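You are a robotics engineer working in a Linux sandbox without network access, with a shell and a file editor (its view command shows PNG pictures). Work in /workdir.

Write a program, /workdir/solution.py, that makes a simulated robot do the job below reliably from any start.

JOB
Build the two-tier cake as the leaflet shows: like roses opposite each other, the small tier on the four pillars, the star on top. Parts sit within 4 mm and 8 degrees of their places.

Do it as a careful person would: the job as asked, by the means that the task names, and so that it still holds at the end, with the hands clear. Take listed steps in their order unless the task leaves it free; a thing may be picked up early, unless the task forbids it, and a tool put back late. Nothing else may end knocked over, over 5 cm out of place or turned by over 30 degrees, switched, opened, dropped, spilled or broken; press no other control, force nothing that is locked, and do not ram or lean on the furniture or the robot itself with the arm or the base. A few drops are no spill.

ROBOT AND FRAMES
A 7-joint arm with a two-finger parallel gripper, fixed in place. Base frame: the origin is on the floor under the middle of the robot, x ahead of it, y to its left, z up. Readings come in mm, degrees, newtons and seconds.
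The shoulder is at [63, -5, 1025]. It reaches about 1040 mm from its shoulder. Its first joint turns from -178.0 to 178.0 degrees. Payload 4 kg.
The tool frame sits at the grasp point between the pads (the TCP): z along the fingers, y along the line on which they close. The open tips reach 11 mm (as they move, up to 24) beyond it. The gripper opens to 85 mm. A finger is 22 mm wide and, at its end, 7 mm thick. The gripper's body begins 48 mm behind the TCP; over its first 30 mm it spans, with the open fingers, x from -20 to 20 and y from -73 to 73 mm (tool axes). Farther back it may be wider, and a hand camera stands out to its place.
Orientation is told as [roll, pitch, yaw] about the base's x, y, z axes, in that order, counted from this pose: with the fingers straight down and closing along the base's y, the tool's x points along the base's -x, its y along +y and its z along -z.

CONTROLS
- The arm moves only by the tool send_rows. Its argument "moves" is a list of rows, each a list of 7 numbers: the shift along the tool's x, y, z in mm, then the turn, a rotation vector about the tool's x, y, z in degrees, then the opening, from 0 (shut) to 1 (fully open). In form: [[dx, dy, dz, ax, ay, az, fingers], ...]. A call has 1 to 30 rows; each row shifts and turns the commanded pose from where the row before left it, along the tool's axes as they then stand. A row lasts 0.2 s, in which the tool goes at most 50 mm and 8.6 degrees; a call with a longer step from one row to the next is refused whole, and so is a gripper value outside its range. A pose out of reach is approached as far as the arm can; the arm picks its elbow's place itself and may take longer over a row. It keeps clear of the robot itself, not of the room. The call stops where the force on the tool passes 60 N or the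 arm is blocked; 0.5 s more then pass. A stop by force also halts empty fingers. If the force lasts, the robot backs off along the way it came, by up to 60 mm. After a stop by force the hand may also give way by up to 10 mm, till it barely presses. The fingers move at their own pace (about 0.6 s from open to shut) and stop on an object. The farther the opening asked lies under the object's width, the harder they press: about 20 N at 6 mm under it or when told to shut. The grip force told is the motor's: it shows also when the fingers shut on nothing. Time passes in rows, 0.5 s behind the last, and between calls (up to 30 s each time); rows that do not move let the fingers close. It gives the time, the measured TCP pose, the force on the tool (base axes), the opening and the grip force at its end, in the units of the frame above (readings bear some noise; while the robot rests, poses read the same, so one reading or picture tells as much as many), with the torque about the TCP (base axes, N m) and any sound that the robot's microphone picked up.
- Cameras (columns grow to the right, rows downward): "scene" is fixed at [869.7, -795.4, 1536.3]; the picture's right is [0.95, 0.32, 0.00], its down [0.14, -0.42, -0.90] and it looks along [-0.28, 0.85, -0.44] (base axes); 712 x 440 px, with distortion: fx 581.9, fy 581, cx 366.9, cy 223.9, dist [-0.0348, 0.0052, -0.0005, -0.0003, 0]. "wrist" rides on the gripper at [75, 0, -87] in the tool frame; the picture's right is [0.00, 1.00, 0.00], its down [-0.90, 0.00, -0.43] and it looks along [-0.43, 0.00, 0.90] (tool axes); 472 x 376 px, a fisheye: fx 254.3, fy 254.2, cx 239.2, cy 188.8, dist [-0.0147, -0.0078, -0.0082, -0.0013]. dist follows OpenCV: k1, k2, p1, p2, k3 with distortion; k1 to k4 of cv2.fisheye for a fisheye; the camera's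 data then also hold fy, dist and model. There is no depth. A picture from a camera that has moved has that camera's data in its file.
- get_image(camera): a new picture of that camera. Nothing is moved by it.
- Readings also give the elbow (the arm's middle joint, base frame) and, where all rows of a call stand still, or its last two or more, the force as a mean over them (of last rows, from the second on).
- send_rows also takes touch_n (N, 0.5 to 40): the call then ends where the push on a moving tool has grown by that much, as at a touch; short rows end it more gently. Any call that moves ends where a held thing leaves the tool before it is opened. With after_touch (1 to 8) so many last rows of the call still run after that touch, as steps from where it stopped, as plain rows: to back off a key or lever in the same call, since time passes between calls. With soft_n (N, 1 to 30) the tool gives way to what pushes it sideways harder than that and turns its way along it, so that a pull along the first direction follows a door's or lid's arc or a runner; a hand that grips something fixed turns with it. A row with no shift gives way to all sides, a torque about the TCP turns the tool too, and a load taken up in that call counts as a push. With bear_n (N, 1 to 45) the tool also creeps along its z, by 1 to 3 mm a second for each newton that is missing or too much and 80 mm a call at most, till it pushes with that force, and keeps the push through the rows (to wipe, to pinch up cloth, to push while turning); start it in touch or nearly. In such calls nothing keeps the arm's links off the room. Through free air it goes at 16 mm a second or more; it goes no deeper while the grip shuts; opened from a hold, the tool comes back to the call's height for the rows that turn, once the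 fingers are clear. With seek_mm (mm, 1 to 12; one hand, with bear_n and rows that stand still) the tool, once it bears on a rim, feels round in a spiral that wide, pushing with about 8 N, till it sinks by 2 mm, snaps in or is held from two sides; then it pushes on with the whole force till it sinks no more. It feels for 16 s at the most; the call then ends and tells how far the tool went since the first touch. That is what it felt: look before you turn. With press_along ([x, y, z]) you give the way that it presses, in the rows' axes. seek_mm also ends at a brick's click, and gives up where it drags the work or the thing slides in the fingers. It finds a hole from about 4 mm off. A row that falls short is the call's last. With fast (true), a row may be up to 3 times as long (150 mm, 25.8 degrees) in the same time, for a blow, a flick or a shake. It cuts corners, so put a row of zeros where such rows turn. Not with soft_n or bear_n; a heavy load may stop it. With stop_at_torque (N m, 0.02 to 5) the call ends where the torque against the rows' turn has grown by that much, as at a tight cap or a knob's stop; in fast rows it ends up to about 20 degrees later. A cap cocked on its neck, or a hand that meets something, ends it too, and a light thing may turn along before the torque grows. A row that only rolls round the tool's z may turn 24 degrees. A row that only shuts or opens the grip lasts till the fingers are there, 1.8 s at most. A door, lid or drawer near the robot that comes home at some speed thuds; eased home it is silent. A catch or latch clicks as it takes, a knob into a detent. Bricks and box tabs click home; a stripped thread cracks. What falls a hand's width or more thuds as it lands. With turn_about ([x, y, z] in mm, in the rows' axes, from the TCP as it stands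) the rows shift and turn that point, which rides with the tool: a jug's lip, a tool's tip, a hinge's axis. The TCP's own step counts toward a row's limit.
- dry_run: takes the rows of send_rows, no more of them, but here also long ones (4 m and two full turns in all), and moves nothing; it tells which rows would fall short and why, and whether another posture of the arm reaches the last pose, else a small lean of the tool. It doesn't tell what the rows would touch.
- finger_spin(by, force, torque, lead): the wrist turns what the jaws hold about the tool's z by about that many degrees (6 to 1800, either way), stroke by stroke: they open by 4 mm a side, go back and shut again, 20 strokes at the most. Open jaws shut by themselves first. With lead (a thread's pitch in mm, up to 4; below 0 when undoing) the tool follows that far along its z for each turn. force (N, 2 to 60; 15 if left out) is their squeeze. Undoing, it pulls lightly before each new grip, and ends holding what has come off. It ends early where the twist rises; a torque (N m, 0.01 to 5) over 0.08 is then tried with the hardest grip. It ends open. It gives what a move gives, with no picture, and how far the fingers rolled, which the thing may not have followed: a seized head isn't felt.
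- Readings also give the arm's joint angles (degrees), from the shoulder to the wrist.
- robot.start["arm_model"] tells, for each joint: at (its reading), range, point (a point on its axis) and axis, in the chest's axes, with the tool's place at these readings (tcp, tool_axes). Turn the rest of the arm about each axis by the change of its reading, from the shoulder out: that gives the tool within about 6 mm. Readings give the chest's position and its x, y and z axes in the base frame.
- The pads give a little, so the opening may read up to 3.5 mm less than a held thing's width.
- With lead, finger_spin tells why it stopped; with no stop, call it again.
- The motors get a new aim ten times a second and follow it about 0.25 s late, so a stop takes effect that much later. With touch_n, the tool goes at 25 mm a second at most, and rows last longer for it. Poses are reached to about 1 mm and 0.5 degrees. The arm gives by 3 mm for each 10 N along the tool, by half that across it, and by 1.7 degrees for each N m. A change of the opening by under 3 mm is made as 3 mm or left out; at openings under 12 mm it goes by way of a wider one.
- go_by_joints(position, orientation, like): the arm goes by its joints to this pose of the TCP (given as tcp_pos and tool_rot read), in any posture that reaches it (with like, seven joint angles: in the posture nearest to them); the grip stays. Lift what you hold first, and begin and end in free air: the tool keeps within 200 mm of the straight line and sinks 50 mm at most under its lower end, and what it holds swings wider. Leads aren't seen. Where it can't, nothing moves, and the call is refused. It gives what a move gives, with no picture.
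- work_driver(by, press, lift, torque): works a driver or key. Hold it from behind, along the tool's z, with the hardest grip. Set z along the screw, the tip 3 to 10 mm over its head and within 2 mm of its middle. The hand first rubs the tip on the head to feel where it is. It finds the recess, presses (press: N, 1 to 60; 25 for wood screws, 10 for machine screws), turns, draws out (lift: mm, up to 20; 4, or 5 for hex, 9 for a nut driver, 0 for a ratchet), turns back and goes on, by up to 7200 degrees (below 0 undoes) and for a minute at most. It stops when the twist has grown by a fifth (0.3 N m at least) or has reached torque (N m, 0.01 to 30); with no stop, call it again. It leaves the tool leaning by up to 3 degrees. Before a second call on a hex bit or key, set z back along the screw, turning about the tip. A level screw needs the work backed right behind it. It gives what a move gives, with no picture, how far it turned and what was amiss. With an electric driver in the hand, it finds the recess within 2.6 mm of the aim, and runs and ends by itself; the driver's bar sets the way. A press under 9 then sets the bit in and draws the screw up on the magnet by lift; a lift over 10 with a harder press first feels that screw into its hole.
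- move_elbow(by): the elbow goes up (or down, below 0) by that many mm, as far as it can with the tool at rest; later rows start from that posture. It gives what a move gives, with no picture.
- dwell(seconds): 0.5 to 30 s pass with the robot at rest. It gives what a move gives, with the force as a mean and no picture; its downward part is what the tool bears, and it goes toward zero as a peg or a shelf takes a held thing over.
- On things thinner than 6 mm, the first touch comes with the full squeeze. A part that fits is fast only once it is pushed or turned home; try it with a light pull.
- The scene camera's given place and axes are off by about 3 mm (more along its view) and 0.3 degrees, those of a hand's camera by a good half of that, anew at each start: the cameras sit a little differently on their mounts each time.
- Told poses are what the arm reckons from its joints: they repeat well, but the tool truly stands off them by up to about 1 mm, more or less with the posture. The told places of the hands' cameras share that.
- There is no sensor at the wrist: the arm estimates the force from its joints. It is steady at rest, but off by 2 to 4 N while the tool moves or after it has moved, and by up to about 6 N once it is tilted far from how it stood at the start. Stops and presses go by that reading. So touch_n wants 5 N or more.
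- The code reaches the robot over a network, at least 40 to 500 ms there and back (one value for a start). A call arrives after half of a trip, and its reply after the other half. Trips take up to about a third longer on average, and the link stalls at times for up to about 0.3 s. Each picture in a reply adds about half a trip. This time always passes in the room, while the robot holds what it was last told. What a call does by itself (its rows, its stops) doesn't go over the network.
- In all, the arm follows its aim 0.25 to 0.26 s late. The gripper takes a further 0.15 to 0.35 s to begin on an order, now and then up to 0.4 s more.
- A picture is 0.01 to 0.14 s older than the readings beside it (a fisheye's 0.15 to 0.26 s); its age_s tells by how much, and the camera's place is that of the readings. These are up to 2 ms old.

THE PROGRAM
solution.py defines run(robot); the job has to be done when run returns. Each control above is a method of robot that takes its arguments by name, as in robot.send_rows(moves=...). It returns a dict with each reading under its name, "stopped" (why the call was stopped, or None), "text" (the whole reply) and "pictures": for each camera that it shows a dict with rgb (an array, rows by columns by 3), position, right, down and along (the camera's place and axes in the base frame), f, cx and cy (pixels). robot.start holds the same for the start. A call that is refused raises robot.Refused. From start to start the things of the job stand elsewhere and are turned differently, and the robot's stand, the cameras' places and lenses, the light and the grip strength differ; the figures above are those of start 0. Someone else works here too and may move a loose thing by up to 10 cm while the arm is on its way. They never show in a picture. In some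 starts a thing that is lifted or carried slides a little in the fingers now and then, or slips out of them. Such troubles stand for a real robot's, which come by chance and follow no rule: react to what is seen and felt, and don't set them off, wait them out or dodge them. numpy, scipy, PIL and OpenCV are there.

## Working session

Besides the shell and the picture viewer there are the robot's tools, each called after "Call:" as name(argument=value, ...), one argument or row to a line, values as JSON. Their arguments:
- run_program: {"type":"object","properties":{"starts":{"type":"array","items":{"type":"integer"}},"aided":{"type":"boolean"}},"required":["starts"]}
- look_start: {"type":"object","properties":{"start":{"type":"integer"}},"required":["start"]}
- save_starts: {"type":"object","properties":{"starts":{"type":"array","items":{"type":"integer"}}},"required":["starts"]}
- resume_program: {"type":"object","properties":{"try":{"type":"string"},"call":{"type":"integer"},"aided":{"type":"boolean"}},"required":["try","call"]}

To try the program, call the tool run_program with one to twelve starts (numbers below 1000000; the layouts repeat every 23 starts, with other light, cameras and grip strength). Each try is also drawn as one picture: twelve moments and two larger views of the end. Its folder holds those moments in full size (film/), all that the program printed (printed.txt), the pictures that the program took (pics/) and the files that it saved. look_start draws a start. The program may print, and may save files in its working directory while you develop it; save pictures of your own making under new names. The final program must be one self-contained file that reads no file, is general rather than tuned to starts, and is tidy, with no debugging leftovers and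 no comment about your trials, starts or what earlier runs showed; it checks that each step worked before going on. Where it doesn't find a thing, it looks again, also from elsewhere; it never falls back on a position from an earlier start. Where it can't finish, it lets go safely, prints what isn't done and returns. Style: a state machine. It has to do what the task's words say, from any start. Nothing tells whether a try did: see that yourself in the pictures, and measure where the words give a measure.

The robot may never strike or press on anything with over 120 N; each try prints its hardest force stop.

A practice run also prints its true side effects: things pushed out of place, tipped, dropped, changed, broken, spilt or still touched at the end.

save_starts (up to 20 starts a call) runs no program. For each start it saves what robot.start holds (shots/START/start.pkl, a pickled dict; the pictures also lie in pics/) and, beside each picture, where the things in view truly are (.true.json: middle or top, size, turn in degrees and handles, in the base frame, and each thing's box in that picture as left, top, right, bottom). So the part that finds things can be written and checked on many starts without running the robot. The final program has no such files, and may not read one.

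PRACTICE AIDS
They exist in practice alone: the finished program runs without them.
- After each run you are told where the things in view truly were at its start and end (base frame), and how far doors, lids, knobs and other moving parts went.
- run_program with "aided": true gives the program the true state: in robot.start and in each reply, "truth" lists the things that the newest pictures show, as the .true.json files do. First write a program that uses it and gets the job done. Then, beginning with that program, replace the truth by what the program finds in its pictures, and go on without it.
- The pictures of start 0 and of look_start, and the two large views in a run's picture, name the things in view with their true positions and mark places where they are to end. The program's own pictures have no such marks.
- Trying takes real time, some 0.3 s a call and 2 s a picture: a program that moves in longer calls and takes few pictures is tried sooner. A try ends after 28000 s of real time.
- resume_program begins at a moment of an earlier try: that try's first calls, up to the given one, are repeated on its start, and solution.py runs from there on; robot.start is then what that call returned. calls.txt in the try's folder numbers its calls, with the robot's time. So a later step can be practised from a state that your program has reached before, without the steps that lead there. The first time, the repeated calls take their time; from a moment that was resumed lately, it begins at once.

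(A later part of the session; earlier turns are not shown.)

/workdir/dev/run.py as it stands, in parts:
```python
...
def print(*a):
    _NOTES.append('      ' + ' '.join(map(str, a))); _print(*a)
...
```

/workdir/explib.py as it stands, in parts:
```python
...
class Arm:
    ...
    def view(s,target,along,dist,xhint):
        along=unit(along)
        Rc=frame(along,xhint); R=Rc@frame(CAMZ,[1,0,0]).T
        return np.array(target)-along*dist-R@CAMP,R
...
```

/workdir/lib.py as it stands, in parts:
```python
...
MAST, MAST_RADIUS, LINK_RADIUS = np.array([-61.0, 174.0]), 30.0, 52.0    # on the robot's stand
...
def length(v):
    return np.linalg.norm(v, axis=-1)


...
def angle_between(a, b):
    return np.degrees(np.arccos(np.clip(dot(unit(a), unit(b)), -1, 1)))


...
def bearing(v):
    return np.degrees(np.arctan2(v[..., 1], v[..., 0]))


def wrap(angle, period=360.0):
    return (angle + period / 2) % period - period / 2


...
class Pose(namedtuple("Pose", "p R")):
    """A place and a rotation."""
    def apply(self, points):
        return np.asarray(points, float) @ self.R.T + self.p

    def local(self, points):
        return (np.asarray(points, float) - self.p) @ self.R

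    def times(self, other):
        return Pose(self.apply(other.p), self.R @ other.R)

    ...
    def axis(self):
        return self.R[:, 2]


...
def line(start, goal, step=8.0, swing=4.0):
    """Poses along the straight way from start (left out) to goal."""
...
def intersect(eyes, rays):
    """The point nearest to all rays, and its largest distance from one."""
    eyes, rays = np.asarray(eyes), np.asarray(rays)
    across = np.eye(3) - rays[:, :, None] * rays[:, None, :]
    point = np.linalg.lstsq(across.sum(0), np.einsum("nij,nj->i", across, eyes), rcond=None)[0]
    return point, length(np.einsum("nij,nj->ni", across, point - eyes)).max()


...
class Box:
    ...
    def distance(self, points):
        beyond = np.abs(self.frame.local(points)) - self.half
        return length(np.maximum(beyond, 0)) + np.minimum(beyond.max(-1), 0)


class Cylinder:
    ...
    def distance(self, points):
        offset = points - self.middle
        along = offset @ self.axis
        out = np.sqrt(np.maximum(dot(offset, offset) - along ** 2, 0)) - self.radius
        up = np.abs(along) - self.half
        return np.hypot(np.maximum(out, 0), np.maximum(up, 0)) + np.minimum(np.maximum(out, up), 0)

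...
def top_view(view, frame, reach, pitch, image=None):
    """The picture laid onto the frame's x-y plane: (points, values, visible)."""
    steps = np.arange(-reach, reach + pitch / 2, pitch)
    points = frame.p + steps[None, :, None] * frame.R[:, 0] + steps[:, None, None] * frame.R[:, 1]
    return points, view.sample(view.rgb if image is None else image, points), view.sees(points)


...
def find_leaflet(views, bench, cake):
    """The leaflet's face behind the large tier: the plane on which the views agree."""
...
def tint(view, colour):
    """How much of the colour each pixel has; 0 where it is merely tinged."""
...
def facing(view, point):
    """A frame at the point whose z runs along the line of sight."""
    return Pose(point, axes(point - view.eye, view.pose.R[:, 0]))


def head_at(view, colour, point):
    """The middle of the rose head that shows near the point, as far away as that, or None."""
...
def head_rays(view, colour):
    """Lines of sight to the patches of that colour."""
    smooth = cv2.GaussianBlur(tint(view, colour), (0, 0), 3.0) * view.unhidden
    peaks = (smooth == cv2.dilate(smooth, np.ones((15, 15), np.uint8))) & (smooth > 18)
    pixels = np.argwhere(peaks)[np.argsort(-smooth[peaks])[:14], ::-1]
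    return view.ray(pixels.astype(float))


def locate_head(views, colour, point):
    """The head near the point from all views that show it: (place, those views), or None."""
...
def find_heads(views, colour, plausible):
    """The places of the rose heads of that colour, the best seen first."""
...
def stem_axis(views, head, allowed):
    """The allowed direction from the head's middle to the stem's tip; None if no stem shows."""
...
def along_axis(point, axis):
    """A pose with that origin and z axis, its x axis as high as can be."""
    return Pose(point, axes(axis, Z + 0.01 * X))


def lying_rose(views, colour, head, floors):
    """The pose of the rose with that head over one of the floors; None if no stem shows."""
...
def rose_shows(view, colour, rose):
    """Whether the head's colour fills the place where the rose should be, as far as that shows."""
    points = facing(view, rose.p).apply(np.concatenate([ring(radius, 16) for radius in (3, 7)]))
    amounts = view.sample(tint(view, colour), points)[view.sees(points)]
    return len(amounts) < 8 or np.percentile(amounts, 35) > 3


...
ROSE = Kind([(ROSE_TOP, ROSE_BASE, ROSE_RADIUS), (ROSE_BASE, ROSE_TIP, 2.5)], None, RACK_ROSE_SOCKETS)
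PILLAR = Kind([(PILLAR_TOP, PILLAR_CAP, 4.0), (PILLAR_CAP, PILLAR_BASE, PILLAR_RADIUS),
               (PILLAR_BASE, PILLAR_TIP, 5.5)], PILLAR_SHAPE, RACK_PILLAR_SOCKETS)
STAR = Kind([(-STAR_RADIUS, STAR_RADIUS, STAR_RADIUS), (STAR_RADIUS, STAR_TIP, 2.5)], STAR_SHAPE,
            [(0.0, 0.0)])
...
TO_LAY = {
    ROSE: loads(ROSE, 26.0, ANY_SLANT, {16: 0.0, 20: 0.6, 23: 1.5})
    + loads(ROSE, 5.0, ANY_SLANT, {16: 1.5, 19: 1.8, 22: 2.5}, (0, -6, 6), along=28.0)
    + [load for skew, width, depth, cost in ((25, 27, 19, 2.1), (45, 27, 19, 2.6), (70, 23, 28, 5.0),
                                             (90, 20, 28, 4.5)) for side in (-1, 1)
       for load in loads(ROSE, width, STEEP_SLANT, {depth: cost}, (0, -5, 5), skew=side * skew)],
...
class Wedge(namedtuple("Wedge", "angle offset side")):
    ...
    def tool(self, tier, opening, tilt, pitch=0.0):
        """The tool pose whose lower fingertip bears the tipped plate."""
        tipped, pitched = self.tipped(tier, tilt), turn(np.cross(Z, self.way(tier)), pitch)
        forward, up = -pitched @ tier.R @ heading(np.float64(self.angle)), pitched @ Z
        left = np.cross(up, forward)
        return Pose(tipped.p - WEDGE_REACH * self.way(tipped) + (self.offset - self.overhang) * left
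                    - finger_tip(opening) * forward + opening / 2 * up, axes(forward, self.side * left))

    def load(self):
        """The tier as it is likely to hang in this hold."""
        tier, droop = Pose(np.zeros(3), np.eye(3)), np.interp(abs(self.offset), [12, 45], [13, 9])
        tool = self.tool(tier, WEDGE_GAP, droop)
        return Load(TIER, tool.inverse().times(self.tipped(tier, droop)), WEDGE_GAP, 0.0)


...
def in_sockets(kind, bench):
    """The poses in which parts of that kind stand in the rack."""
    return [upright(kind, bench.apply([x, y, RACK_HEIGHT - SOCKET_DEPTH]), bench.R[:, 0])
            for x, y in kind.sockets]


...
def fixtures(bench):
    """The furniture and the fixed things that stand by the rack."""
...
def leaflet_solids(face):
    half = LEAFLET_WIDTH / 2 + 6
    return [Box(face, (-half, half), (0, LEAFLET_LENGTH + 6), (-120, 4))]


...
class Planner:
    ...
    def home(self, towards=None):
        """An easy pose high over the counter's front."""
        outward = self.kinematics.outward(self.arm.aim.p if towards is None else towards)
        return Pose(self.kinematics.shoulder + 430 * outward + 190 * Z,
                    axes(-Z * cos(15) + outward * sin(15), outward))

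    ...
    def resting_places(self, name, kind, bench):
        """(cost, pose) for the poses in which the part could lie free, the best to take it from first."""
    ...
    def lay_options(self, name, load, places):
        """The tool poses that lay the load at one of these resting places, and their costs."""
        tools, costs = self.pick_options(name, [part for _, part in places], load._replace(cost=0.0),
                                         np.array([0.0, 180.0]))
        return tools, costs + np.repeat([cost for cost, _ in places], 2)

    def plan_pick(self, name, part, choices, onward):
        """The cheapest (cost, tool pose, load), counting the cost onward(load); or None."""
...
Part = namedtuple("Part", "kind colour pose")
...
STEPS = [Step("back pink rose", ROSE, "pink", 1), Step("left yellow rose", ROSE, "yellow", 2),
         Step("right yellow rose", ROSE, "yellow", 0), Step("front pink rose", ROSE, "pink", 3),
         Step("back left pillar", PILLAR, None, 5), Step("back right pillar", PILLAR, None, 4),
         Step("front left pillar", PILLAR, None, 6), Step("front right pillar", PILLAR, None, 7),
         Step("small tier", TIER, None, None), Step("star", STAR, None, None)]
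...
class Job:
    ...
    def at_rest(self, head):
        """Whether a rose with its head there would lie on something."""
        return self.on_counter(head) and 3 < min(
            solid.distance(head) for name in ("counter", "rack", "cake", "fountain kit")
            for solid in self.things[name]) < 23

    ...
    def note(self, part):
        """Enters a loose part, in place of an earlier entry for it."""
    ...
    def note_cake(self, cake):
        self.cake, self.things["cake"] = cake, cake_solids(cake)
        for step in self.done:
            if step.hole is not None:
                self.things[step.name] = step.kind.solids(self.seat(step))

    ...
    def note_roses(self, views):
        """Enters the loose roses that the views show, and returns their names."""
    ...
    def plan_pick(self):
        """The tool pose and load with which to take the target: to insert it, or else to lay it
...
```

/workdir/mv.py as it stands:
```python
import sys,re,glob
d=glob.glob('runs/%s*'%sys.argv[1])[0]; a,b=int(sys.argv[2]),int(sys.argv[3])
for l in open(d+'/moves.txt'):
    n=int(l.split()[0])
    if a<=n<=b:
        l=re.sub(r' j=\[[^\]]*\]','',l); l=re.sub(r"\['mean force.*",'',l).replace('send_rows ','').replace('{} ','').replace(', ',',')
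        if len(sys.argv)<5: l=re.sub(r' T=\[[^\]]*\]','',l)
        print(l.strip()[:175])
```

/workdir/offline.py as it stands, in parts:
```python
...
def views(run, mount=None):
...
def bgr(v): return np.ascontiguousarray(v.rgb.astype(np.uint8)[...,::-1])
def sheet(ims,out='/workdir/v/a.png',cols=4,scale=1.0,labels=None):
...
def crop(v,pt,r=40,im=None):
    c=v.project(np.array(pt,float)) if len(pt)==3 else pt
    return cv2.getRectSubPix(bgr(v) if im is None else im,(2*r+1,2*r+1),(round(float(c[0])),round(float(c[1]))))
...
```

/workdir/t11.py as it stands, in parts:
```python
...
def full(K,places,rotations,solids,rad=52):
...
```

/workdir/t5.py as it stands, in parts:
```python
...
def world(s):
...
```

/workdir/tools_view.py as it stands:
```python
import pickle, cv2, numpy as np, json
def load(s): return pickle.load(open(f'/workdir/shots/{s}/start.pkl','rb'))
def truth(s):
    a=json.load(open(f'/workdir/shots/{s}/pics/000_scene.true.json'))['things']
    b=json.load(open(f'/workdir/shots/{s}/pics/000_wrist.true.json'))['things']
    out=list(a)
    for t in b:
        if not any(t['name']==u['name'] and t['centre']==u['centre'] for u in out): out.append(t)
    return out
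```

```bash
cd /workdir && cat > t42.py <<'EOF'
from offline import *
import sys
def green_area(view, rose):
    points, amount, _ = top_view(view, facing(view, rose.apply(20*Z)), 24, 0.5, tint(view, "green"))
    near=np.abs((points-rose.p)@view.tool.R[:,1])<9
    return ((amount>max(0.35*amount[near].max(),2))&near).sum()/4, amount[near].max()
ims=[];lab=[]
for d in sorted(glob.glob('runs/%s_*'%sys.argv[1])):
    V=views(d)
    ins=[v for v in V if v.hold is not None and 'rose' in v.step and v.tag.endswith('insert')]
    out=[]
    for v,w in zip(ins,ins[1:]):
        if w.n!=v.n+1 or w.tool.p[2]>v.tool.p[2]-15: continue
        a,b=green_area(v,v.tool.times(v.hold)),green_area(w,w.tool.times(v.hold))
        out.append('%d: %.0f(%.0f) %.0f(%.0f)'%(v.n,*a,*b))
        ims.append(crop(w,w.tool.times(v.hold).apply(20*Z),30)); lab.append(d[14:]+' %d'%w.n)
    print(d[5:],' | '.join(out))
sheet(ims,cols=8,scale=3,labels=lab)
EOF
python3 t42.py 045
```

```text
045_start0 19: 90(30) 18(8) | 30: 86(34) 30(21) | 37: 51(36) 4(13) | 57: 56(29) 26(22)
045_start10 18: 102(30) 24(11) | 29: 69(42) 7(20) | 49: 68(33) 6(10) | 61: 62(27) 2(4)
045_start11 18: 66(30) 10(9) | 42: 70(39) 14(16) | 49: 35(17) 4(6) | 106: 53(33) 0(2)
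045_start12 30: 73(38) 10(18) | 41: 86(40) 19(22) | 56: 81(35) 12(12)
045_start13 19: 76(33) 13(17) | 30: 76(31) 14(14) | 37: 52(40) 0(0) | 48: 64(28) 11(13)
045_start16 18: 68(41) 14(20) | 29: 74(29) 10(9) | 40: 63(27) 11(14) | 51: 62(21) 6(5)
045_start8 14: 52(42) 6(21) | 25: 58(14) 10(6) | 36: 68(40) 16(21) | 47: 59(30) 92(22)
045_start9 19: 74(34) 11(11) | 30: 82(35) 13(12) | 41: 48(29) 6(15) | 52: 64(23) 14(11)
```

View /workdir/v/a.png

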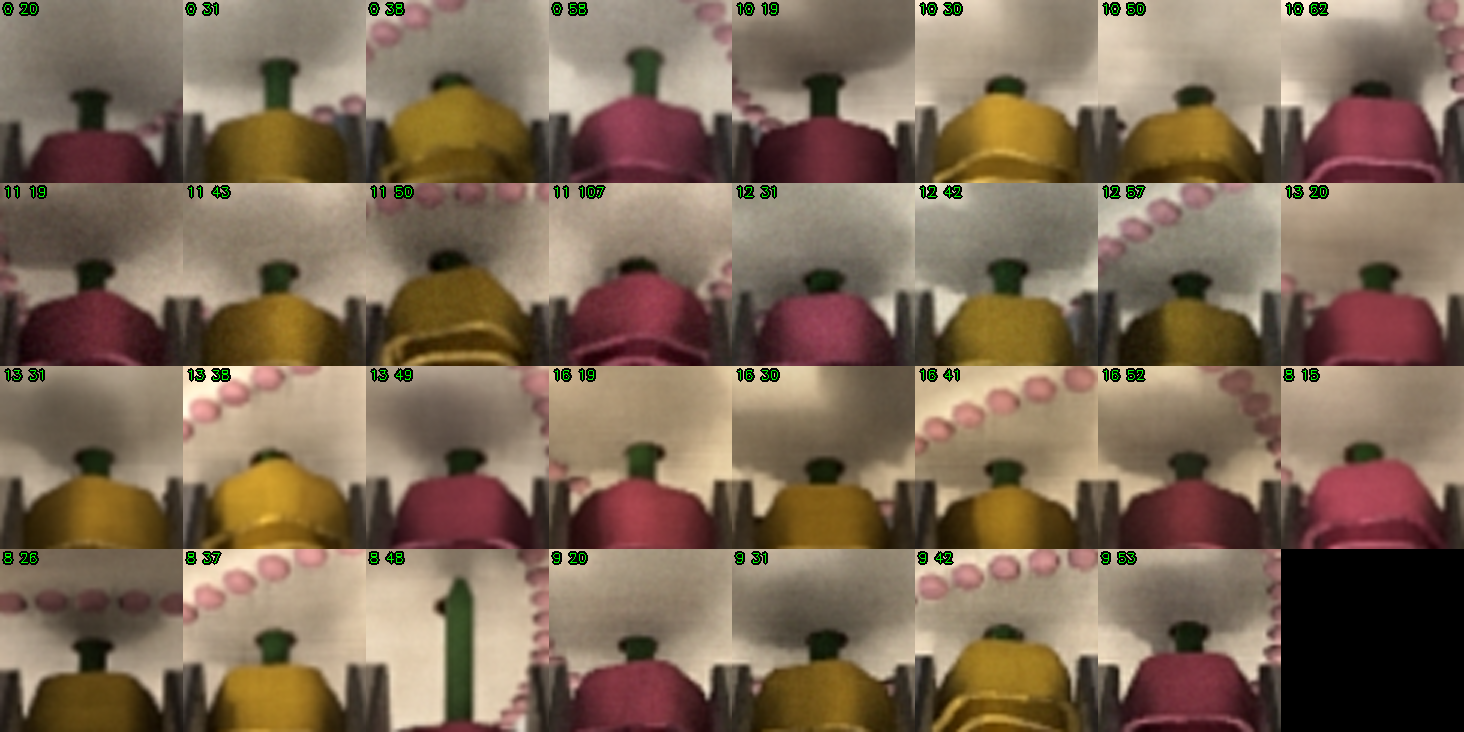

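```bash
cd /workdir && cat > t43.py <<'EOF'
from offline import *
import sys
run=sys.argv[1]; V=views(run); colour=sys.argv[2]; pt=np.array(eval(sys.argv[3]),float); J=pickle.load(open('runs/'+run+'/job.pkl','rb')); bench=Pose(*J['bench'])
ims=[];lab=[]
for a in sys.argv[4:]:
    i,j=map(int,a.split('-')); vs=V[i:j+1]
    hs=find_heads(vs,colour,lambda p:length(p-pt)<40)
    print(a,'heads',hs,[head_at(v,colour,pt) is not None for v in vs],[rose_shows(v,colour,along_axis(pt,Z)) for v in vs])
    for h in hs:
        ax=stem_axis(vs,h,lambda w:np.ones(len(w),bool)); print('   axis',None if ax is None else ax.round(2).tolist())
        r=lying_rose(vs,colour,h,bench.p[2]+np.array([0,30,82.])); print('   ',r and (r.p,r.axis.round(2).tolist()))
    for v in vs: ims.append(crop(v,pt,45)); lab.append(v.n)
sheet(ims,cols=8,scale=2,labels=lab)
EOF
python3 t43.py 045_start8 pink "[326,211,942]" 54-57 58-60 66-68 74-76 77-77
```

```text
54-57 heads [array([326.4, 209.9, 940.5])] [True, True, True, True] [np.True_, np.True_, np.True_, np.True_]
   axis [0.0, 0.0, 1.0]
    (array([326.5, 209.9, 942.7]), [-0.01, -0.0, 1.0])
58-60 heads [array([326.1, 210. , 940.2])] [True, True, True] [np.True_, np.True_, np.True_]
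   axis [0.0, 0.0, 1.0]
    (array([326.9, 210.2, 942.8]), [-0.02, -0.01, 1.0])
66-68 heads [array([326.5, 210. , 939.1])] [True, True, True] [np.True_, np.True_, np.True_]
   axis [0.02, 0.0, 1.0]
    (array([326.2, 210. , 941.9]), [0.01, 0.01, 1.0])
74-76 heads [array([325.9, 209.6, 940.9])] [True, True, True] [np.True_, np.True_, np.True_]
   axis [0.01, 0.01, 1.0]
    (array([326.9, 209.6, 943.2]), [-0.02, 0.02, 1.0])
77-77 heads [] [False] [np.False_]
```

View /workdir/v/a.png

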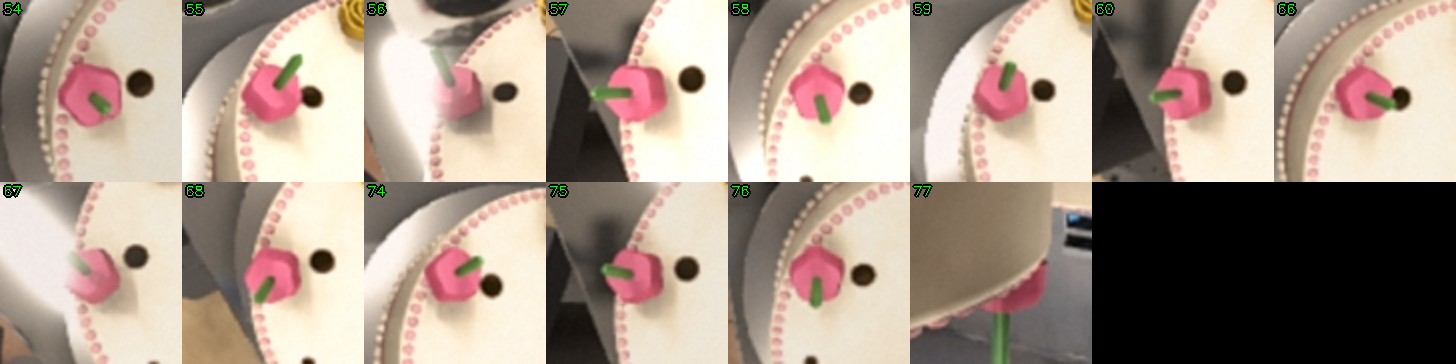

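```bash
cd /workdir && cat > fake.py <<'EOF'
from offline import *
import types
def fakejob(run, done=0):
    from t5 import load
    J=pickle.load(open('runs/'+run+'/job.pkl','rb')); V=views(run)
    st=load(int(run.split('start')[1])%23)
    job=Job(types.SimpleNamespace(start=st,Refused=Exception)); job.bench=Pose(*J['bench']); job.done=STEPS[:done]; job.step=STEPS[done]
    job.things['mast']=[Cylinder(np.r_[MAST,0],Z,MAST_RADIUS,0,2000)]
    job.note_cake(Pose(*J['cake'])); job.things.update(fixtures(job.bench))
    lf=find_leaflet(V[:7],job.bench,job.cake)
    if lf: job.things['leaflet']=leaflet_solids(lf)
    for kind in (PILLAR,STAR):
        for pose in in_sockets(kind,job.bench): job.note(Part(kind,None,pose))
    job.arm.aim=job.planner.home(job.bench.p); job.arm.opening=85
    return job,V
EOF
python3 - <<'EOF'
from fake import *
job,V=fakejob('045_start8',3)
for a,b in((54,58),(58,61),(66,69),(74,77)):
    n=job.note_roses(V[a:b]); print([(job.parts[k].colour,job.parts[k].pose.p) for k in n if k in job.parts], find_heads(V[a:b],'pink',job.at_rest))
for k,s in job.things.items(): print(k,[round(float(x.distance(np.array([326,210,940.]))),1) for x in s])
EOF
```

```text
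[('pink', array([326.4, 210. , 942.6]))] [array([326.4, 210. , 940.4]), array([466.7, 278.4, 940. ])]
[] [array([466.7, 278.6, 940.3])]
[] [array([466.6, 278.5, 940.9])]
[('pink', array([326.9, 209.6, 943.2]))] [array([325.9, 209.6, 940.9])]
mast [358.7]
cake [7.1, 76.1]
back pink rose [143.2, 153.9]
left yellow rose [60.4, 71.4]
right yellow rose [134.9, 145.6]
counter [90.1]
rack [212.3]
side table [335.0]
shelf [478.9]
fountain kit [501.1, 503.6, 499.4, 575.6, 773.6, 666.0]
leaflet [305.0]
part 0 [226.5, 217.1, 223.1]
part 1 [276.8, 267.9, 273.8]
part 2 [394.7, 386.3, 392.1]
part 3 [446.1, 437.9, 443.6]
part 4 [311.3]
part 6 [-5.9, 12.6]
```

```bash
cd /workdir && python3 - <<'EOF'
from fake import *
job,V=fakejob('045_start8',3)
views=V[58:61]; colour='pink'; pt=np.array([326,210,941.])
sights = [(view, head_rays(view, colour)) for view in views]
for v,r in sights: print(v.n,len(r),np.sort(length(np.cross(r,pt-v.eye)))[:3])
for (one, rays_one), (other, rays_other) in itertools.combinations(sights, 2):
    for rays in itertools.product(rays_one, rays_other):
        point, miss = intersect([one.eye, other.eye], rays)
        if length(point-pt)<30: print(one.n,other.n,point,round(miss,1),job.at_rest(point),(lambda f:f and f[0])(locate_head(views,colour,point)))
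EOF
```

```text
58 2 [  5.7 124.1]
59 4 [  6.3 103.2 105.1]
60 2 [  5.4 154.6]
58 59 [328.7 210.8 919.4] 1.6 False [326.1 210.  940.2]
58 60 [326.3 208.1 923.2] 2.6 False [326.1 210.1 940.2]
59 60 [329.7 207.1 934.1] 0.3 False [326.1 210.2 939.7]
```

```bash
cd /workdir && sed -n 1,4p runs/045_start12/notes.txt | cut -c1-200; grep -n "front pink" runs/045_start12/notes.txt | head -12 | cut -c1-130; echo; grep "front pink" runs/045_start11/notes.txt | cut -c1-130 | grep -v "choose\|recover"; echo; grep -m6 -A1 "yellow rose/find" runs/042_start21/notes.txt | cut -c1-130
```

```text
         call 5  ['out of reach, approached as far as the arm can: row 10 (row 10: joint 1 at its end (1 is at the shoulder); short by 5.0 mm and 0.0 degrees)'] [-2.0, -1.8, 1.2]
         dry: would fall short: row 9, 17, 21 (row 9: joint 1 at its end (1 is at the shoulder); short by 2.0 mm and 3.0 degrees; another posture of the arm reaches the last pose)
/survey c0 v0-6 cpu1 t37.2 
      survey: the pictures of the large tier disagree
54:front pink rose/choose c251 v59-59 cpu0 t412.5 
55:front pink rose/find c251 v59-62 cpu1 t425.4 [146.  -57.5  13.3] tilt 92
57:front pink rose/pick c261 v62-63 cpu6 t444.6 hold [ 0.  0. 28.] ax [-0.33, 0.89, -0.31] w 3.5
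58:      front pink rose: the part has left the fingers
59:front pink rose/recover c269 v63-64 cpu0 t449.4 
60:front pink rose/choose c273 v64-64 cpu0 t449.4 
61:front pink rose/find c273 v64-71 cpu1 t473.5 [145.  -13.7  13.3] tilt 76
62:front pink rose/pick c295 v71-71 cpu5 t473.5 
63:      front pink rose: the part can not be reached
64:front pink rose/recover c295 v71-72 cpu0 t480.6 
65:front pink rose/choose c297 v72-72 cpu0 t480.6 
66:front pink rose/find c297 v72-75 cpu1 t492.9 [145.3 -14.8  13.4] tilt 80

front pink rose/find c211 v52-55 cpu1 t327.7 
      front pink rose: the part is not where it was
front pink rose/find c223 v56-73 cpu3 t371.7 
      front pink rose: no such part is in sight
front pink rose/find c277 v74-90 cpu4 t420.1 [145.5 -79.2  11.7] tilt 179
front pink rose/pick c326 v90-91 cpu11 t439.0 
      front pink rose: the part has moved
front pink rose/find c332 v92-95 cpu1 t453.9 [145.9 -79.3  12.6] tilt 179
front pink rose/pick c342 v95-96 cpu12 t474.4 
      front pink rose: the part has moved
front pink rose/find c348 v97-100 cpu1 t488.5 [146.  -79.2  10.6] tilt 179
front pink rose/pick c358 v100-101 cpu13 t516.0 hold [27.   0.  26.2] ax [-0.97, 0.0, -0.26] w 5.2
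front pink rose/lay c366 v101-101 cpu4 t533.0 
front pink rose/find c372 v101-104 cpu1 t543.8 [ -1.3 171.1  13.3] tilt 89
front pink rose/pick c382 v104-105 cpu1 t560.3 hold [-3.  0. 19.] ax [0.47, 0.0, 0.88] w 25.2
front pink rose/insert c390 v105-108 cpu1 t573.9 
front pink rose/check c399 v108-109 cpu0 t575.9 

left yellow rose/find c81 v21-24 cpu1 t133.7 [62.6 33.6 13.3] tilt 73
left yellow rose/pick c91 v24-24 cpu4 t133.7 
--
left yellow rose/find c93 v25-28 cpu0 t150.0 [145.5 173.1  13.3] tilt 92
left yellow rose/pick c103 v28-29 cpu6 t169.8 hold [-27.    0.   14.8] ax [0.97, 0.0, 0.26] w 5.1
--
left yellow rose/find c116 v29-32 cpu0 t191.1 [ 57.2 129.9  13.3] tilt 75
left yellow rose/pick c126 v32-33 cpu0 t203.6 hold [-3.  0. 19.] ax [0.47, 0.0, 0.88] w 25.2
--
right yellow rose/find c141 v35-38 cpu1 t228.6 [63.  33.6 13.3] tilt 74
right yellow rose/pick c151 v38-38 cpu4 t228.6 
--
right yellow rose/find c153 v39-42 cpu1 t245.7 [62.2 33.4 13.3] tilt 73
right yellow rose/pick c163 v42-42 cpu5 t245.7 
--
right yellow rose/find c165 v43-46 cpu1 t264.1 [62.1 34.1 13.3] tilt 72
right yellow rose/pick c175 v46-46 cpu4 t264.1 
```

```bash
cd /workdir && python3 - <<'EOF'
from offline import *
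ims=[];lab=[]
for run,ids in (('045_start12',[59,62,63,73]),('042_start21',[21,22]),('045_start11',[52,90,95,100]),('045_start12',[0,3])):
    V=views(run)
    for i in ids: ims.append(bgr(V[i])); lab.append(run+' %d'%i)
sheet(ims,cols=4,scale=0.8,labels=lab)
EOF
```

```text
(no output)
```

View /workdir/v/a.png

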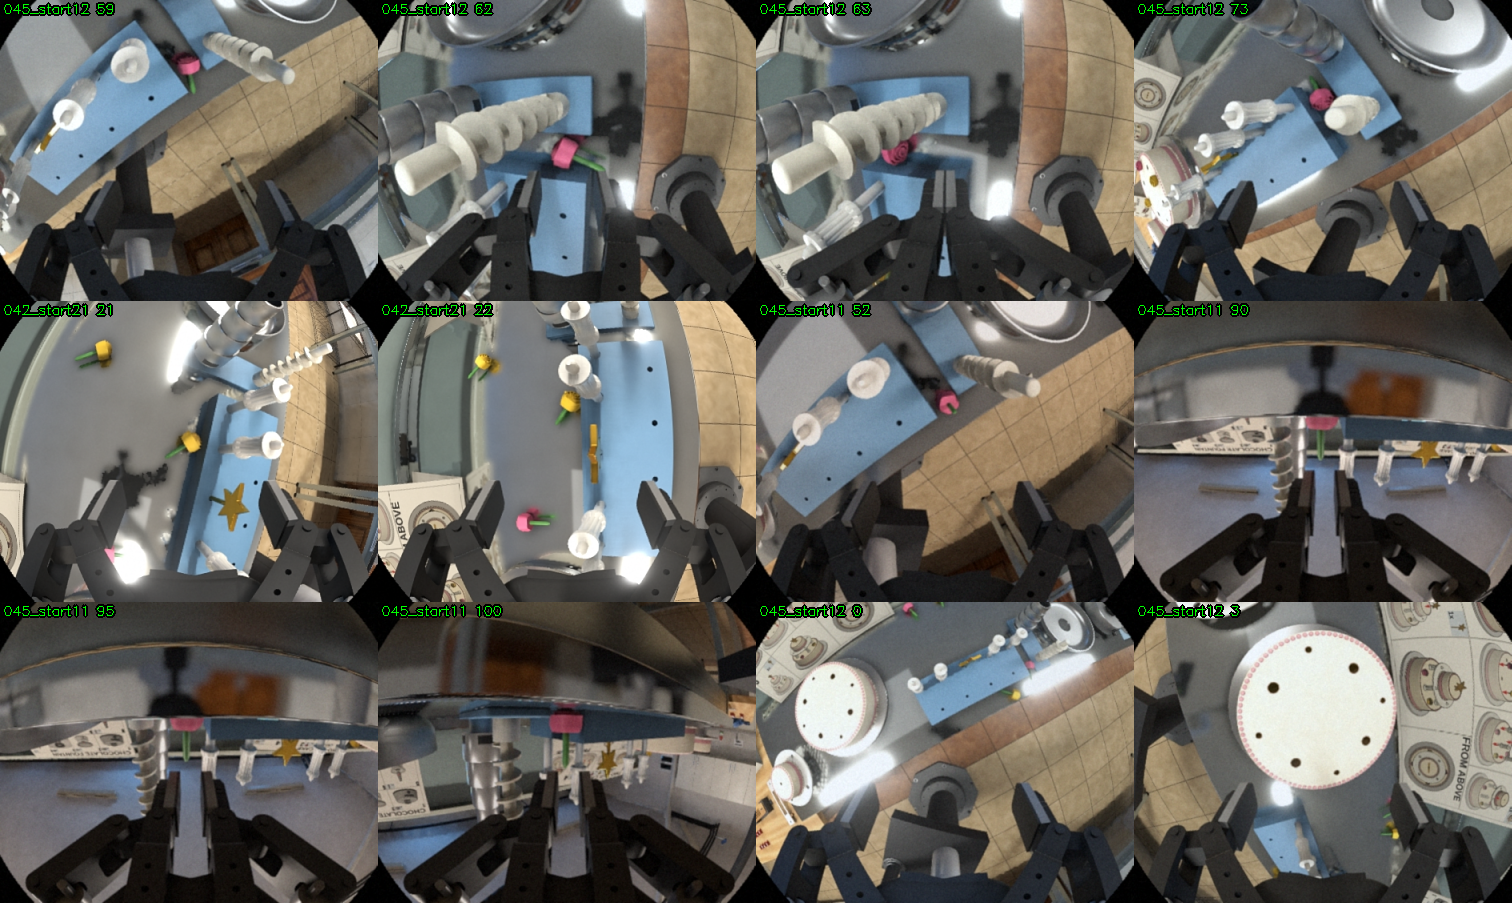

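```bash
cd /workdir && cat t5.py; python3 - <<'EOF'
from t5 import *
for s in range(23):
    d=json.load(open(glob.glob('shots/%d/pics/*scene*.true.json'%s)[0])) if glob.glob('shots/%d/pics/*scene*.true.json'%s) else None
    if s==0: print(type(d), str(d)[:300])
EOF
```

```text
from offline import *
from tools_view import truth, load
import time,sys
class Fake:
    def __init__(s,st): s.start=st
def world(s):
    T=truth(s); st=[t for t in T if 'star' in t['name']][0]; B=level_pose(*st['centre'][:2],850,-45)
    arm=Arm(Fake(load(s))); P=Planner(arm); arm.aim=P.home()
    P.things['mast']=[Cylinder(np.r_[MAST,0],Z,MAST_RADIUS,0,2000)]; P.things.update(fixtures(B)); L=[t for t in T if 'large' in t['name']]
    cake=nearest_quarter(level_pose(*L[0]['centre'][:2],932,L[0]['yaw']),-45)
    P.things['cake']=cake_solids(cake); P.things['leaflet']=leaflet_solids(leaflet_frame(B,-280,max(215,B.local(cake.p)[1]+140),0))
    tier=Pose(B.apply([-541,0,45]),B.R); P.things['tier']=TIER.solids(tier)
    for i,(x,y) in enumerate(RACK_PILLAR_SOCKETS): P.things['p%d'%i]=PILLAR.solids(upright(PILLAR,B.apply([x,y,5])))
    P.things['star']=STAR.solids(upright(STAR,B.apply([0,0,5]),B.R[:,0]))
    R=[]
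    for t in T:
        if 'rose' in t['name']:
            ax=heading(t['yaw']+90)*sin(t['tilt'])-Z*cos(t['tilt']); c=np.array(t['centre'])
            if 60<t['tilt']<80: c[2]+=2
            R.append((t['name'][0],Pose(c-15.5*ax,axes(ax,Z+.01*X)))); P.things['r%d'%(len(R)-1)]=ROSE.solids(R[-1][1])
    if s==7: R.append(('p',Pose(B.apply([120,31+4,13]),axes(heading(113.),Z)))); P.things['r3']=ROSE.solids(R[-1][1])
    return P,B,cake,tier,R
if __name__=='__main__':
  sl=lambda l:np.degrees(np.arctan2(l.hold.R[0,2],l.hold.R[2,2])).round()
  for s in map(int,sys.argv[1:]) if len(sys.argv)>1 else range(23):
    P,B,cake,tier,R=world(s); t0=time.time(); out=[]
    for i,(c,r) in enumerate(R):
        n='r%d'%i; hole=cake.apply(CAKE_HOLES[0 if c=='y' else 1])
        pl=P.plan_pick(n,r,TO_INSERT[ROSE],lambda l:P.insert_options(l,hole,20,X)[1].min())
        if pl is not None and pl[0]<3.5: out.append('%s direct %d %.1f'%(c,sl(pl[2]),pl[0])); continue
        places=P.resting_places(n,ROSE,B)
        pl=P.plan_pick(n,r,TO_LAY[ROSE],lambda l:P.lay_options(n,l,places[:12]+places[12::8])[1].min())
        if pl is None: out.append(c+' NONE %s'%B.local(r.p)); continue
        t,co=P.lay_options(n,pl[2].squared(),places); k=co.argmin(); q=places[k//2][1]
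        out.append('%s lay %d/%d d%d w%d %.1f>(%d,%d,a%d %.1f)'%(c,angle_between(pl[2].hold.axis,Z),np.degrees(np.arcsin(pl[2].hold.axis[1])).round(),pl[2].hold.apply([0,0,28*(pl[2].width==5)])[2],pl[2].width,pl[0],*B.local(q.p)[:2],wrap(bearing(q.axis)+45),places[k//2][0]))
    print('%2d'%s,' | '.join(out),'t%.0f'%(time.time()-t0),flush=True)
def tier_world(s):
    P,B,cake,tier,R=world(s)
    for k in list(P.things):
        if k[0] in 'rp' and k!='rack': del P.things[k]
    P.things['small tier']=P.things.pop('tier')
    for i,h in enumerate(cake.apply(CAKE_HOLES)):
        k=ROSE if i<4 else PILLAR
        P.things['s%d'%i]=k.solids(upright(k,h-SEATED[k]*Z))
    return P,B,cake,tier
<class 'dict'> {'time_s': 0.0, 'things': [{'name': 'large cake tier', 'centre': [472.0, 375.0, 891.0], 'size': [250.0, 250.0, 82.0], 'yaw': -41.0, 'tilt': 0, 'foot_top_z': [850.0, 932.0], 'box': [310, 208, 415, 283]}, {'name': 'small cake tier', 'centre': [256.0, 503.0, 921.0], 'size': [164.0, 164.0, 52.0], 'yaw':
```

```bash
cd /workdir && python3 - <<'EOF'
from t5 import *
import cv2
im=np.full((900,1300,3),255,np.uint8); k=2
P=lambda p:(int((p[0]+330)*k),int((310-p[1])*k))
cv2.rectangle(im,P((-130,-82)),P((130,21)),(200,150,50),2); cv2.rectangle(im,P((161,-79)),P((212,77)),(200,150,50),2)
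for x,y,r in[(184,-48,14),(184,42,27),(332,12,95)]+[(x,0,11) for x in(-112,-60,60,112)]: cv2.circle(im,P((x,y)),r*k,(90,90,90),2)
cv2.line(im,P((-330,-124)),P((330,-124)),(0,0,0),1)
for s in range(23):
    _,B,cake,tier,R=world(s)
    for c,r in R:
        p,t=B.local(r.p),B.local(r.apply(40*Z)); col=(180,80,255) if c=='p' else (0,170,200)
        cv2.circle(im,P(p),13*k,col,1); cv2.line(im,P(p),P(t),(0,150,0),2); cv2.putText(im,'%d/%d'%(s,angle_between(r.axis,-Z)),(P(p)[0]-20,P(p)[1]),0,.4,(0,0,0),1)
cv2.imwrite('v/a.png',im)
EOF
```

```text
(no output)
```

View /workdir/v/a.png

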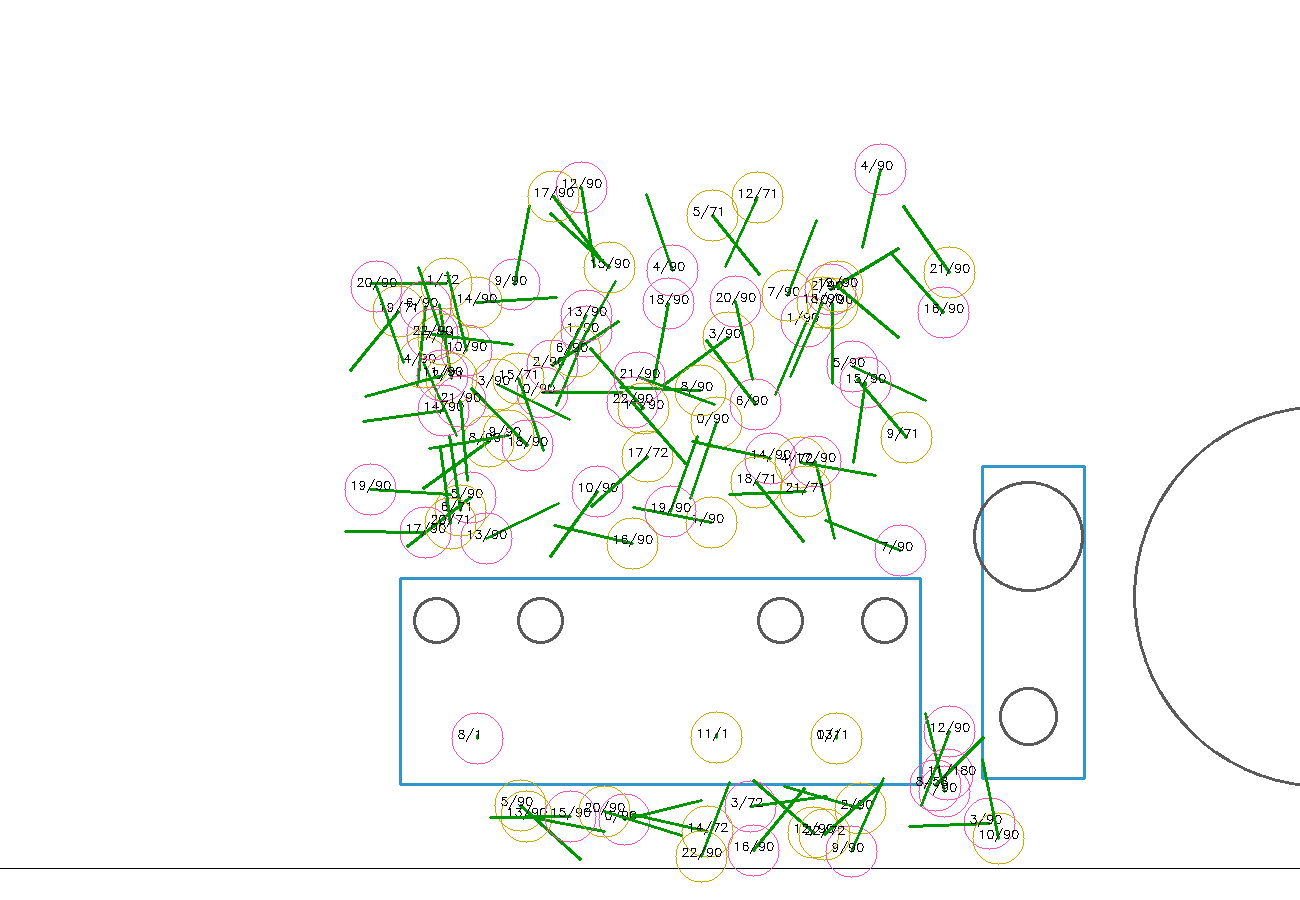

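```bash
cd /workdir && cat > t44.py <<'EOF'
from t5 import *
import lib
def tight(p): return p[1]<68 and p[2]<25
def plan(P,B,n,r,choices,places):
    t0=time.process_time()
    pl=P.plan_pick(n,r,choices,lambda l:P.lay_options(n,l,places[:12]+places[12::8])[1].min())
    if pl is None: return 'NONE t%.0f'%(time.process_time()-t0)
    l=pl[2]; al=28*(l.width==5)
    return 'slant %d skew %d at %s w%d tilt %d cost %.1f t%.0f'%(angle_between(l.hold.axis,Z),np.degrees(np.arcsin(l.hold.axis[1])).round(),l.hold.apply([0,0,al]).round(),l.width,angle_between(pl[1].axis,-Z),pl[0],time.process_time()-t0)
if __name__=='__main__':
  for s in map(int,sys.argv[1:]):
    P,B,cake,tier,R=world(s)
    for i,(c,r) in enumerate(R):
        if tight(B.local(r.p)):
            n='r%d'%i; places=P.resting_places(n,ROSE,B)
            print(s,B.local(r.p).round(),'dir %d tilt %d:'%(wrap(bearing(r.axis)+45),angle_between(r.axis,-Z)),plan(P,B,n,r,TO_LAY[ROSE],places),flush=True)
EOF
(python3 t44.py 0 1 2 3 4 5 6 7 8 9 10 11 > /tmp/a.txt 2>&1 & python3 t44.py 12 13 14 15 16 17 18 19 20 21 22 > /tmp/b.txt 2>&1; wait); cat /tmp/a.txt /tmp/b.txt
```

```text
0 [ -18. -100.   13.] dir 14 tilt 90: slant 89 skew -90 at [ 0.  0. 28.] w20 tilt 39 cost 7.2 t8
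1 [26. 49. 13.] dir 169 tilt 90: slant 89 skew 0 at [ 0.  0. 22.] w5 tilt 20 cost 5.2 t5
2 [100. -94.  13.] dir 164 tilt 90: slant 89 skew 70 at [ 0.  0. 28.] w23 tilt 39 cost 7.4 t4
3 [ 165. -102.   13.] dir -178 tilt 90: slant 89 skew 0 at [ 0.  0. 23.] w26 tilt 19 cost 4.1 t4
3 [ 45. -93.  16.] dir 7 tilt 72: slant 89 skew 90 at [ 5.  0. 28.] w20 tilt 34 cost 6.9 t6
5 [-95.  61.  13.] dir -142 tilt 90: slant 89 skew 0 at [ 0.  0. 20.] w26 tilt 10 cost 1.9 t1
5 [-70. -93.  13.] dir -42 tilt 90: slant 89 skew 0 at [ 0.  0. 19.] w5 tilt 10 cost 3.5 t6
6 [-100.   55.   16.] dir 98 tilt 71: slant 89 skew 0 at [ 0.  0. 20.] w26 tilt 21 cost 5.0 t4
7 [142. -86.  13.] dir 104 tilt 90: slant 29 skew 0 at [ 0.  0. 23.] w26 tilt 60 cost 7.0 t3
7 [120.  35.  13.] dir 158 tilt 90: slant 105 skew 0 at [ 6.  0. 22.] w5 tilt 24 cost 6.5 t4
8 [138. -83.  22.] dir 45 tilt 58: slant 45 skew 0 at [ 0.  0. 23.] w26 tilt 40 cost 3.8 t2
9 [  96. -116.   13.] dir 66 tilt 90: slant 89 skew 0 at [ 0.  0. 16.] w26 tilt 0 cost 1.6 t2
10 [-31.  64.  13.] dir -126 tilt 90: slant 75 skew 0 at [ 0.  0. 20.] w26 tilt 15 cost 2.5 t2
10 [ 169. -109.   13.] dir 101 tilt 90: slant 89 skew 0 at [ 0.  0. 20.] w26 tilt 9 cost 2.8 t3
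11 [144. -77.   8.] dir 120 tilt 180: slant 105 skew 0 at [ 0.  0. 22.] w5 tilt 74 cost 4.7 t7
12 [145. -56.  13.] dir -111 tilt 90: slant 108 skew -63 at [ 5.  0. 28.] w23 tilt 20 cost 10.8 t3
12 [  77. -106.   13.] dir 139 tilt 90: slant 89 skew 25 at [-5.  0. 19.] w27 tilt 0 cost 4.2 t3
13 [-87.  41.  13.] dir 26 tilt 90: slant 89 skew 0 at [ 0.  0. 22.] w5 tilt 30 cost 5.1 t5
13 [-67. -98.  13.] dir -11 tilt 90: slant 89 skew 0 at [ 6.  0. 22.] w5 tilt 19 cost 5.4 t4
14 [  24. -106.   16.] dir 167 tilt 72: slant 89 skew 45 at [-5.  0. 19.] w27 tilt 18 cost 5.7 t4
15 [-45. -98.  13.] dir -179 tilt 90: slant 89 skew -90 at [ 0.  0. 28.] w20 tilt 9 cost 6.4 t7
16 [  47. -115.   13.] dir 50 tilt 90: slant 89 skew 0 at [ 0.  0. 16.] w26 tilt 0 cost 1.3 t1
16 [-14.  38.  13.] dir 167 tilt 90: slant 89 skew 0 at [ 0.  0. 22.] w5 tilt 20 cost 5.7 t6
17 [-117.   44.   13.] dir 179 tilt 90: slant 89 skew -90 at [ 0.  0. 28.] w20 tilt 20 cost 7.7 t9
19 [-145.   65.   13.] dir -4 tilt 90: slant 89 skew 0 at [ 0.  0. 20.] w26 tilt 10 cost 2.4 t2
19 [ 5. 54. 13.] dir 70 tilt 90: slant 105 skew 0 at [ 0.  0. 20.] w26 tilt 15 cost 2.5 t3
20 [-28. -96.  13.] dir -17 tilt 90: slant 89 skew 0 at [-6.  0. 22.] w5 tilt 19 cost 5.5 t6
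20 [-105.   48.   16.] dir 97 tilt 71: slant 89 skew 0 at [ 0.  0. 16.] w26 tilt 19 cost 1.6 t1
21 [73. 64. 16.] dir -178 tilt 71: slant 89 skew 45 at [ 0.  0. 19.] w27 tilt 21 cost 6.5 t7
22 [  21. -118.   13.] dir 69 tilt 90: slant 75 skew 0 at [ 0.  0. 20.] w26 tilt 18 cost 2.5 t3
22 [  82. -107.   16.] dir 41 tilt 72: slant 45 skew 0 at [ 0.  0. 23.] w26 tilt 36 cost 5.4 t4
```

```bash
cd /workdir && python3 mv.py 045_start12 1 40 | cut -c1-150; grep -o "^[0-9]* \|j=\[[^]]*\]" runs/045_start12/moves.txt | paste - - | head -22; head -5 runs/042_start12/notes.txt | cut -c1-150
```

```text
2 n=26 t=6.0 p=[473.3,120.1,1214.3] r=[0.0,14.9,-163.9] F=[-2.2,-1.6,0.4] w=85.2 g=0.0 None ["joints allow a turn about the tool's z of: [170.0,-220.0
5 n=11 t=9.5 p=[440.7,355.3,1051.4] r=[0.0,15.1,-137.1] F=[-2.0,-1.8,1.2] w=85.2 g=0.1 None ['out of reach,approached as far as the arm can: row 10 (r
9 n=9 t=12.6 p=[371.9,292.5,1218.0] r=[-0.1,15.2,-137.0] F=[0.3,0.5,-1.4] w=85.2 g=0.0 None ["joints allow a turn about the tool's z of: [170.0,-220.0
10 go_by_joints n=0 {'position': [372.3044579517629,295.5772750795561,1214.8],'like': [43.423780248905544,5.915508191080878,-1.5947978078921323e-14,71
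12 n=15 t=22.7 p=[437.2,379.9,1071.5] r=[-14.8,2.6,143.0] F=[0.6,-3.0,-1.4] w=85.2 g=0.0 None ["joints allow a turn about the tool's z of: [140.0,-300
15 n=25 t=28.8 p=[459.6,356.2,1071.8] r=[14.8,2.5,-56.1] F=[0.6,1.1,-0.1] w=85.2 g=0.1 None ["joints allow a turn about the tool's z of: [270.0,-140.0
18 n=16 t=33.1 p=[382.2,412.3,1053.9] r=[28.2,21.4,-141.0] F=[0.2,-1.1,1.3] w=85.2 g=0.1 None ["joints allow a turn about the tool's z of: [160.0,-240
21 n=15 t=37.2 p=[489.9,299.3,1054.2] r=[-28.1,21.6,-132.2] F=[-0.7,2.6,0.6] w=85.2 g=0.1 None ["joints allow a turn about the tool's z of: [230.0,-20
23 dwell n=0 {'seconds': 0.5} t=38.8 p=[489.9,299.4,1054.1] r=[-28.1,21.6,-132.2] F=[-0.8,2.6,0.7] w=85.2 g=0.1 None
26 n=9 t=41.7 p=[337.7,328.7,1215.0] r=[-0.2,15.3,-130.3] F=[2.1,-1.9,-2.9] w=85.2 g=0.0 None ["joints allow a turn about the tool's z of: [170.0,-180
29 n=9 t=45.1 p=[446.1,351.2,1048.8] r=[-0.2,15.0,-126.8] F=[0.0,0.3,1.7] w=85.2 g=0.1 None ["joints allow a turn about the tool's z of: [200.0,-210.0
32 n=15 t=49.2 p=[440.9,371.3,1072.1] r=[-14.7,2.4,152.7] F=[-1.3,-1.2,-1.9] w=85.2 g=0.0 None ["joints allow a turn about the tool's z of: [120.0,-29
35 n=25 t=55.3 p=[466.4,351.9,1072.2] r=[14.9,2.7,-46.6] F=[-0.4,-0.6,-0.6] w=85.2 g=0.1 None ["joints allow a turn about the tool's z of: [280.0,-120
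38 n=16 t=59.6 p=[380.9,395.2,1053.9] r=[28.0,21.5,-131.2] F=[1.3,-1.8,-0.1] w=85.2 g=0.1 None ["joints allow a turn about the tool's z of: [140.0,-23
2 	j=[143.7, -8.6, 119.8, 72.5, 9.2, 88.3, -5.6]
5 	j=[175.3, -41.7, 93.2, 86.5, 50.9, 78.5, -38.5]
9 	j=[162.7, -28.0, 77.1, 72.6, 37.6, 98.4, -30.6]
10 	j=[44.2, 5.8, 1.1, 71.2, -0.1, 87.8, 0.2]
12 	j=[52.1, 20.1, 9.8, 79.2, -3.6, 66.1, -78.9]
15 	j=[26.1, 21.8, -22.9, 78.3, 10.0, 66.6, 74.3]
18 	j=[72.9, 26.4, 2.0, 80.9, 35.4, 74.5, -47.8]
21 	j=[2.6, 28.0, -19.7, 80.5, -27.2, 70.7, 42.1]
23 	j=[2.7, 28.0, -19.7, 80.5, -27.2, 70.7, 42.0]
26 	j=[32.3, 6.7, -20.5, 70.8, 2.9, 87.7, -2.4]
29 	j=[27.3, 20.4, -18.4, 84.1, 4.2, 61.7, 8.0]
32 	j=[40.8, 20.0, -2.4, 79.1, -2.0, 66.4, -69.4]
35 	j=[16.1, 24.5, -35.4, 77.1, 13.3, 67.6, 82.5]
38 	j=[63.8, 20.8, -9.5, 90.0, 41.0, 67.9, -44.6]
41 	j=[-1.1, 36.1, -30.1, 69.5, -18.2, 78.3, 43.0]
44 	j=[-11.2, 25.9, -17.9, 63.1, -0.4, 83.9, 45.4]
47 	j=[-10.6, 12.1, -20.8, 93.1, -5.0, 64.7, 42.1]
50 	j=[-14.8, 26.1, -12.4, 72.6, -3.0, 70.5, 34.6]
53 	j=[4.1, 47.6, -9.7, 35.5, 1.9, 80.0, 20.5]
56 	j=[15.2, 39.7, -12.9, 46.6, 5.1, 88.5, 25.1]
58 	j=[15.1, 39.8, -12.9, 46.6, 5.1, 88.5, 25.1]
60 	j=[27.5, 53.0, -5.8, 33.2, 16.5, 83.1, 20.8]
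         dry: would fall short: row 12, 14, 17, 21 (row 12: joint 1 at its end (1 is at the shoulder); short by 2.0 mm and 3.0 degrees; another postur
/survey c0 v0-10 cpu3 t52.1 
back pink rose/choose c34 v10-10 cpu0 t52.1 
back pink rose/find c34 v10-13 cpu0 t61.6 [-23.5 213.3  13.3] tilt 92
back pink rose/pick c44 v13-14 cpu8 t81.5 hold [ 0.  0. 20.] ax [-0.97, 0.0, -0.26] w 25.2
```

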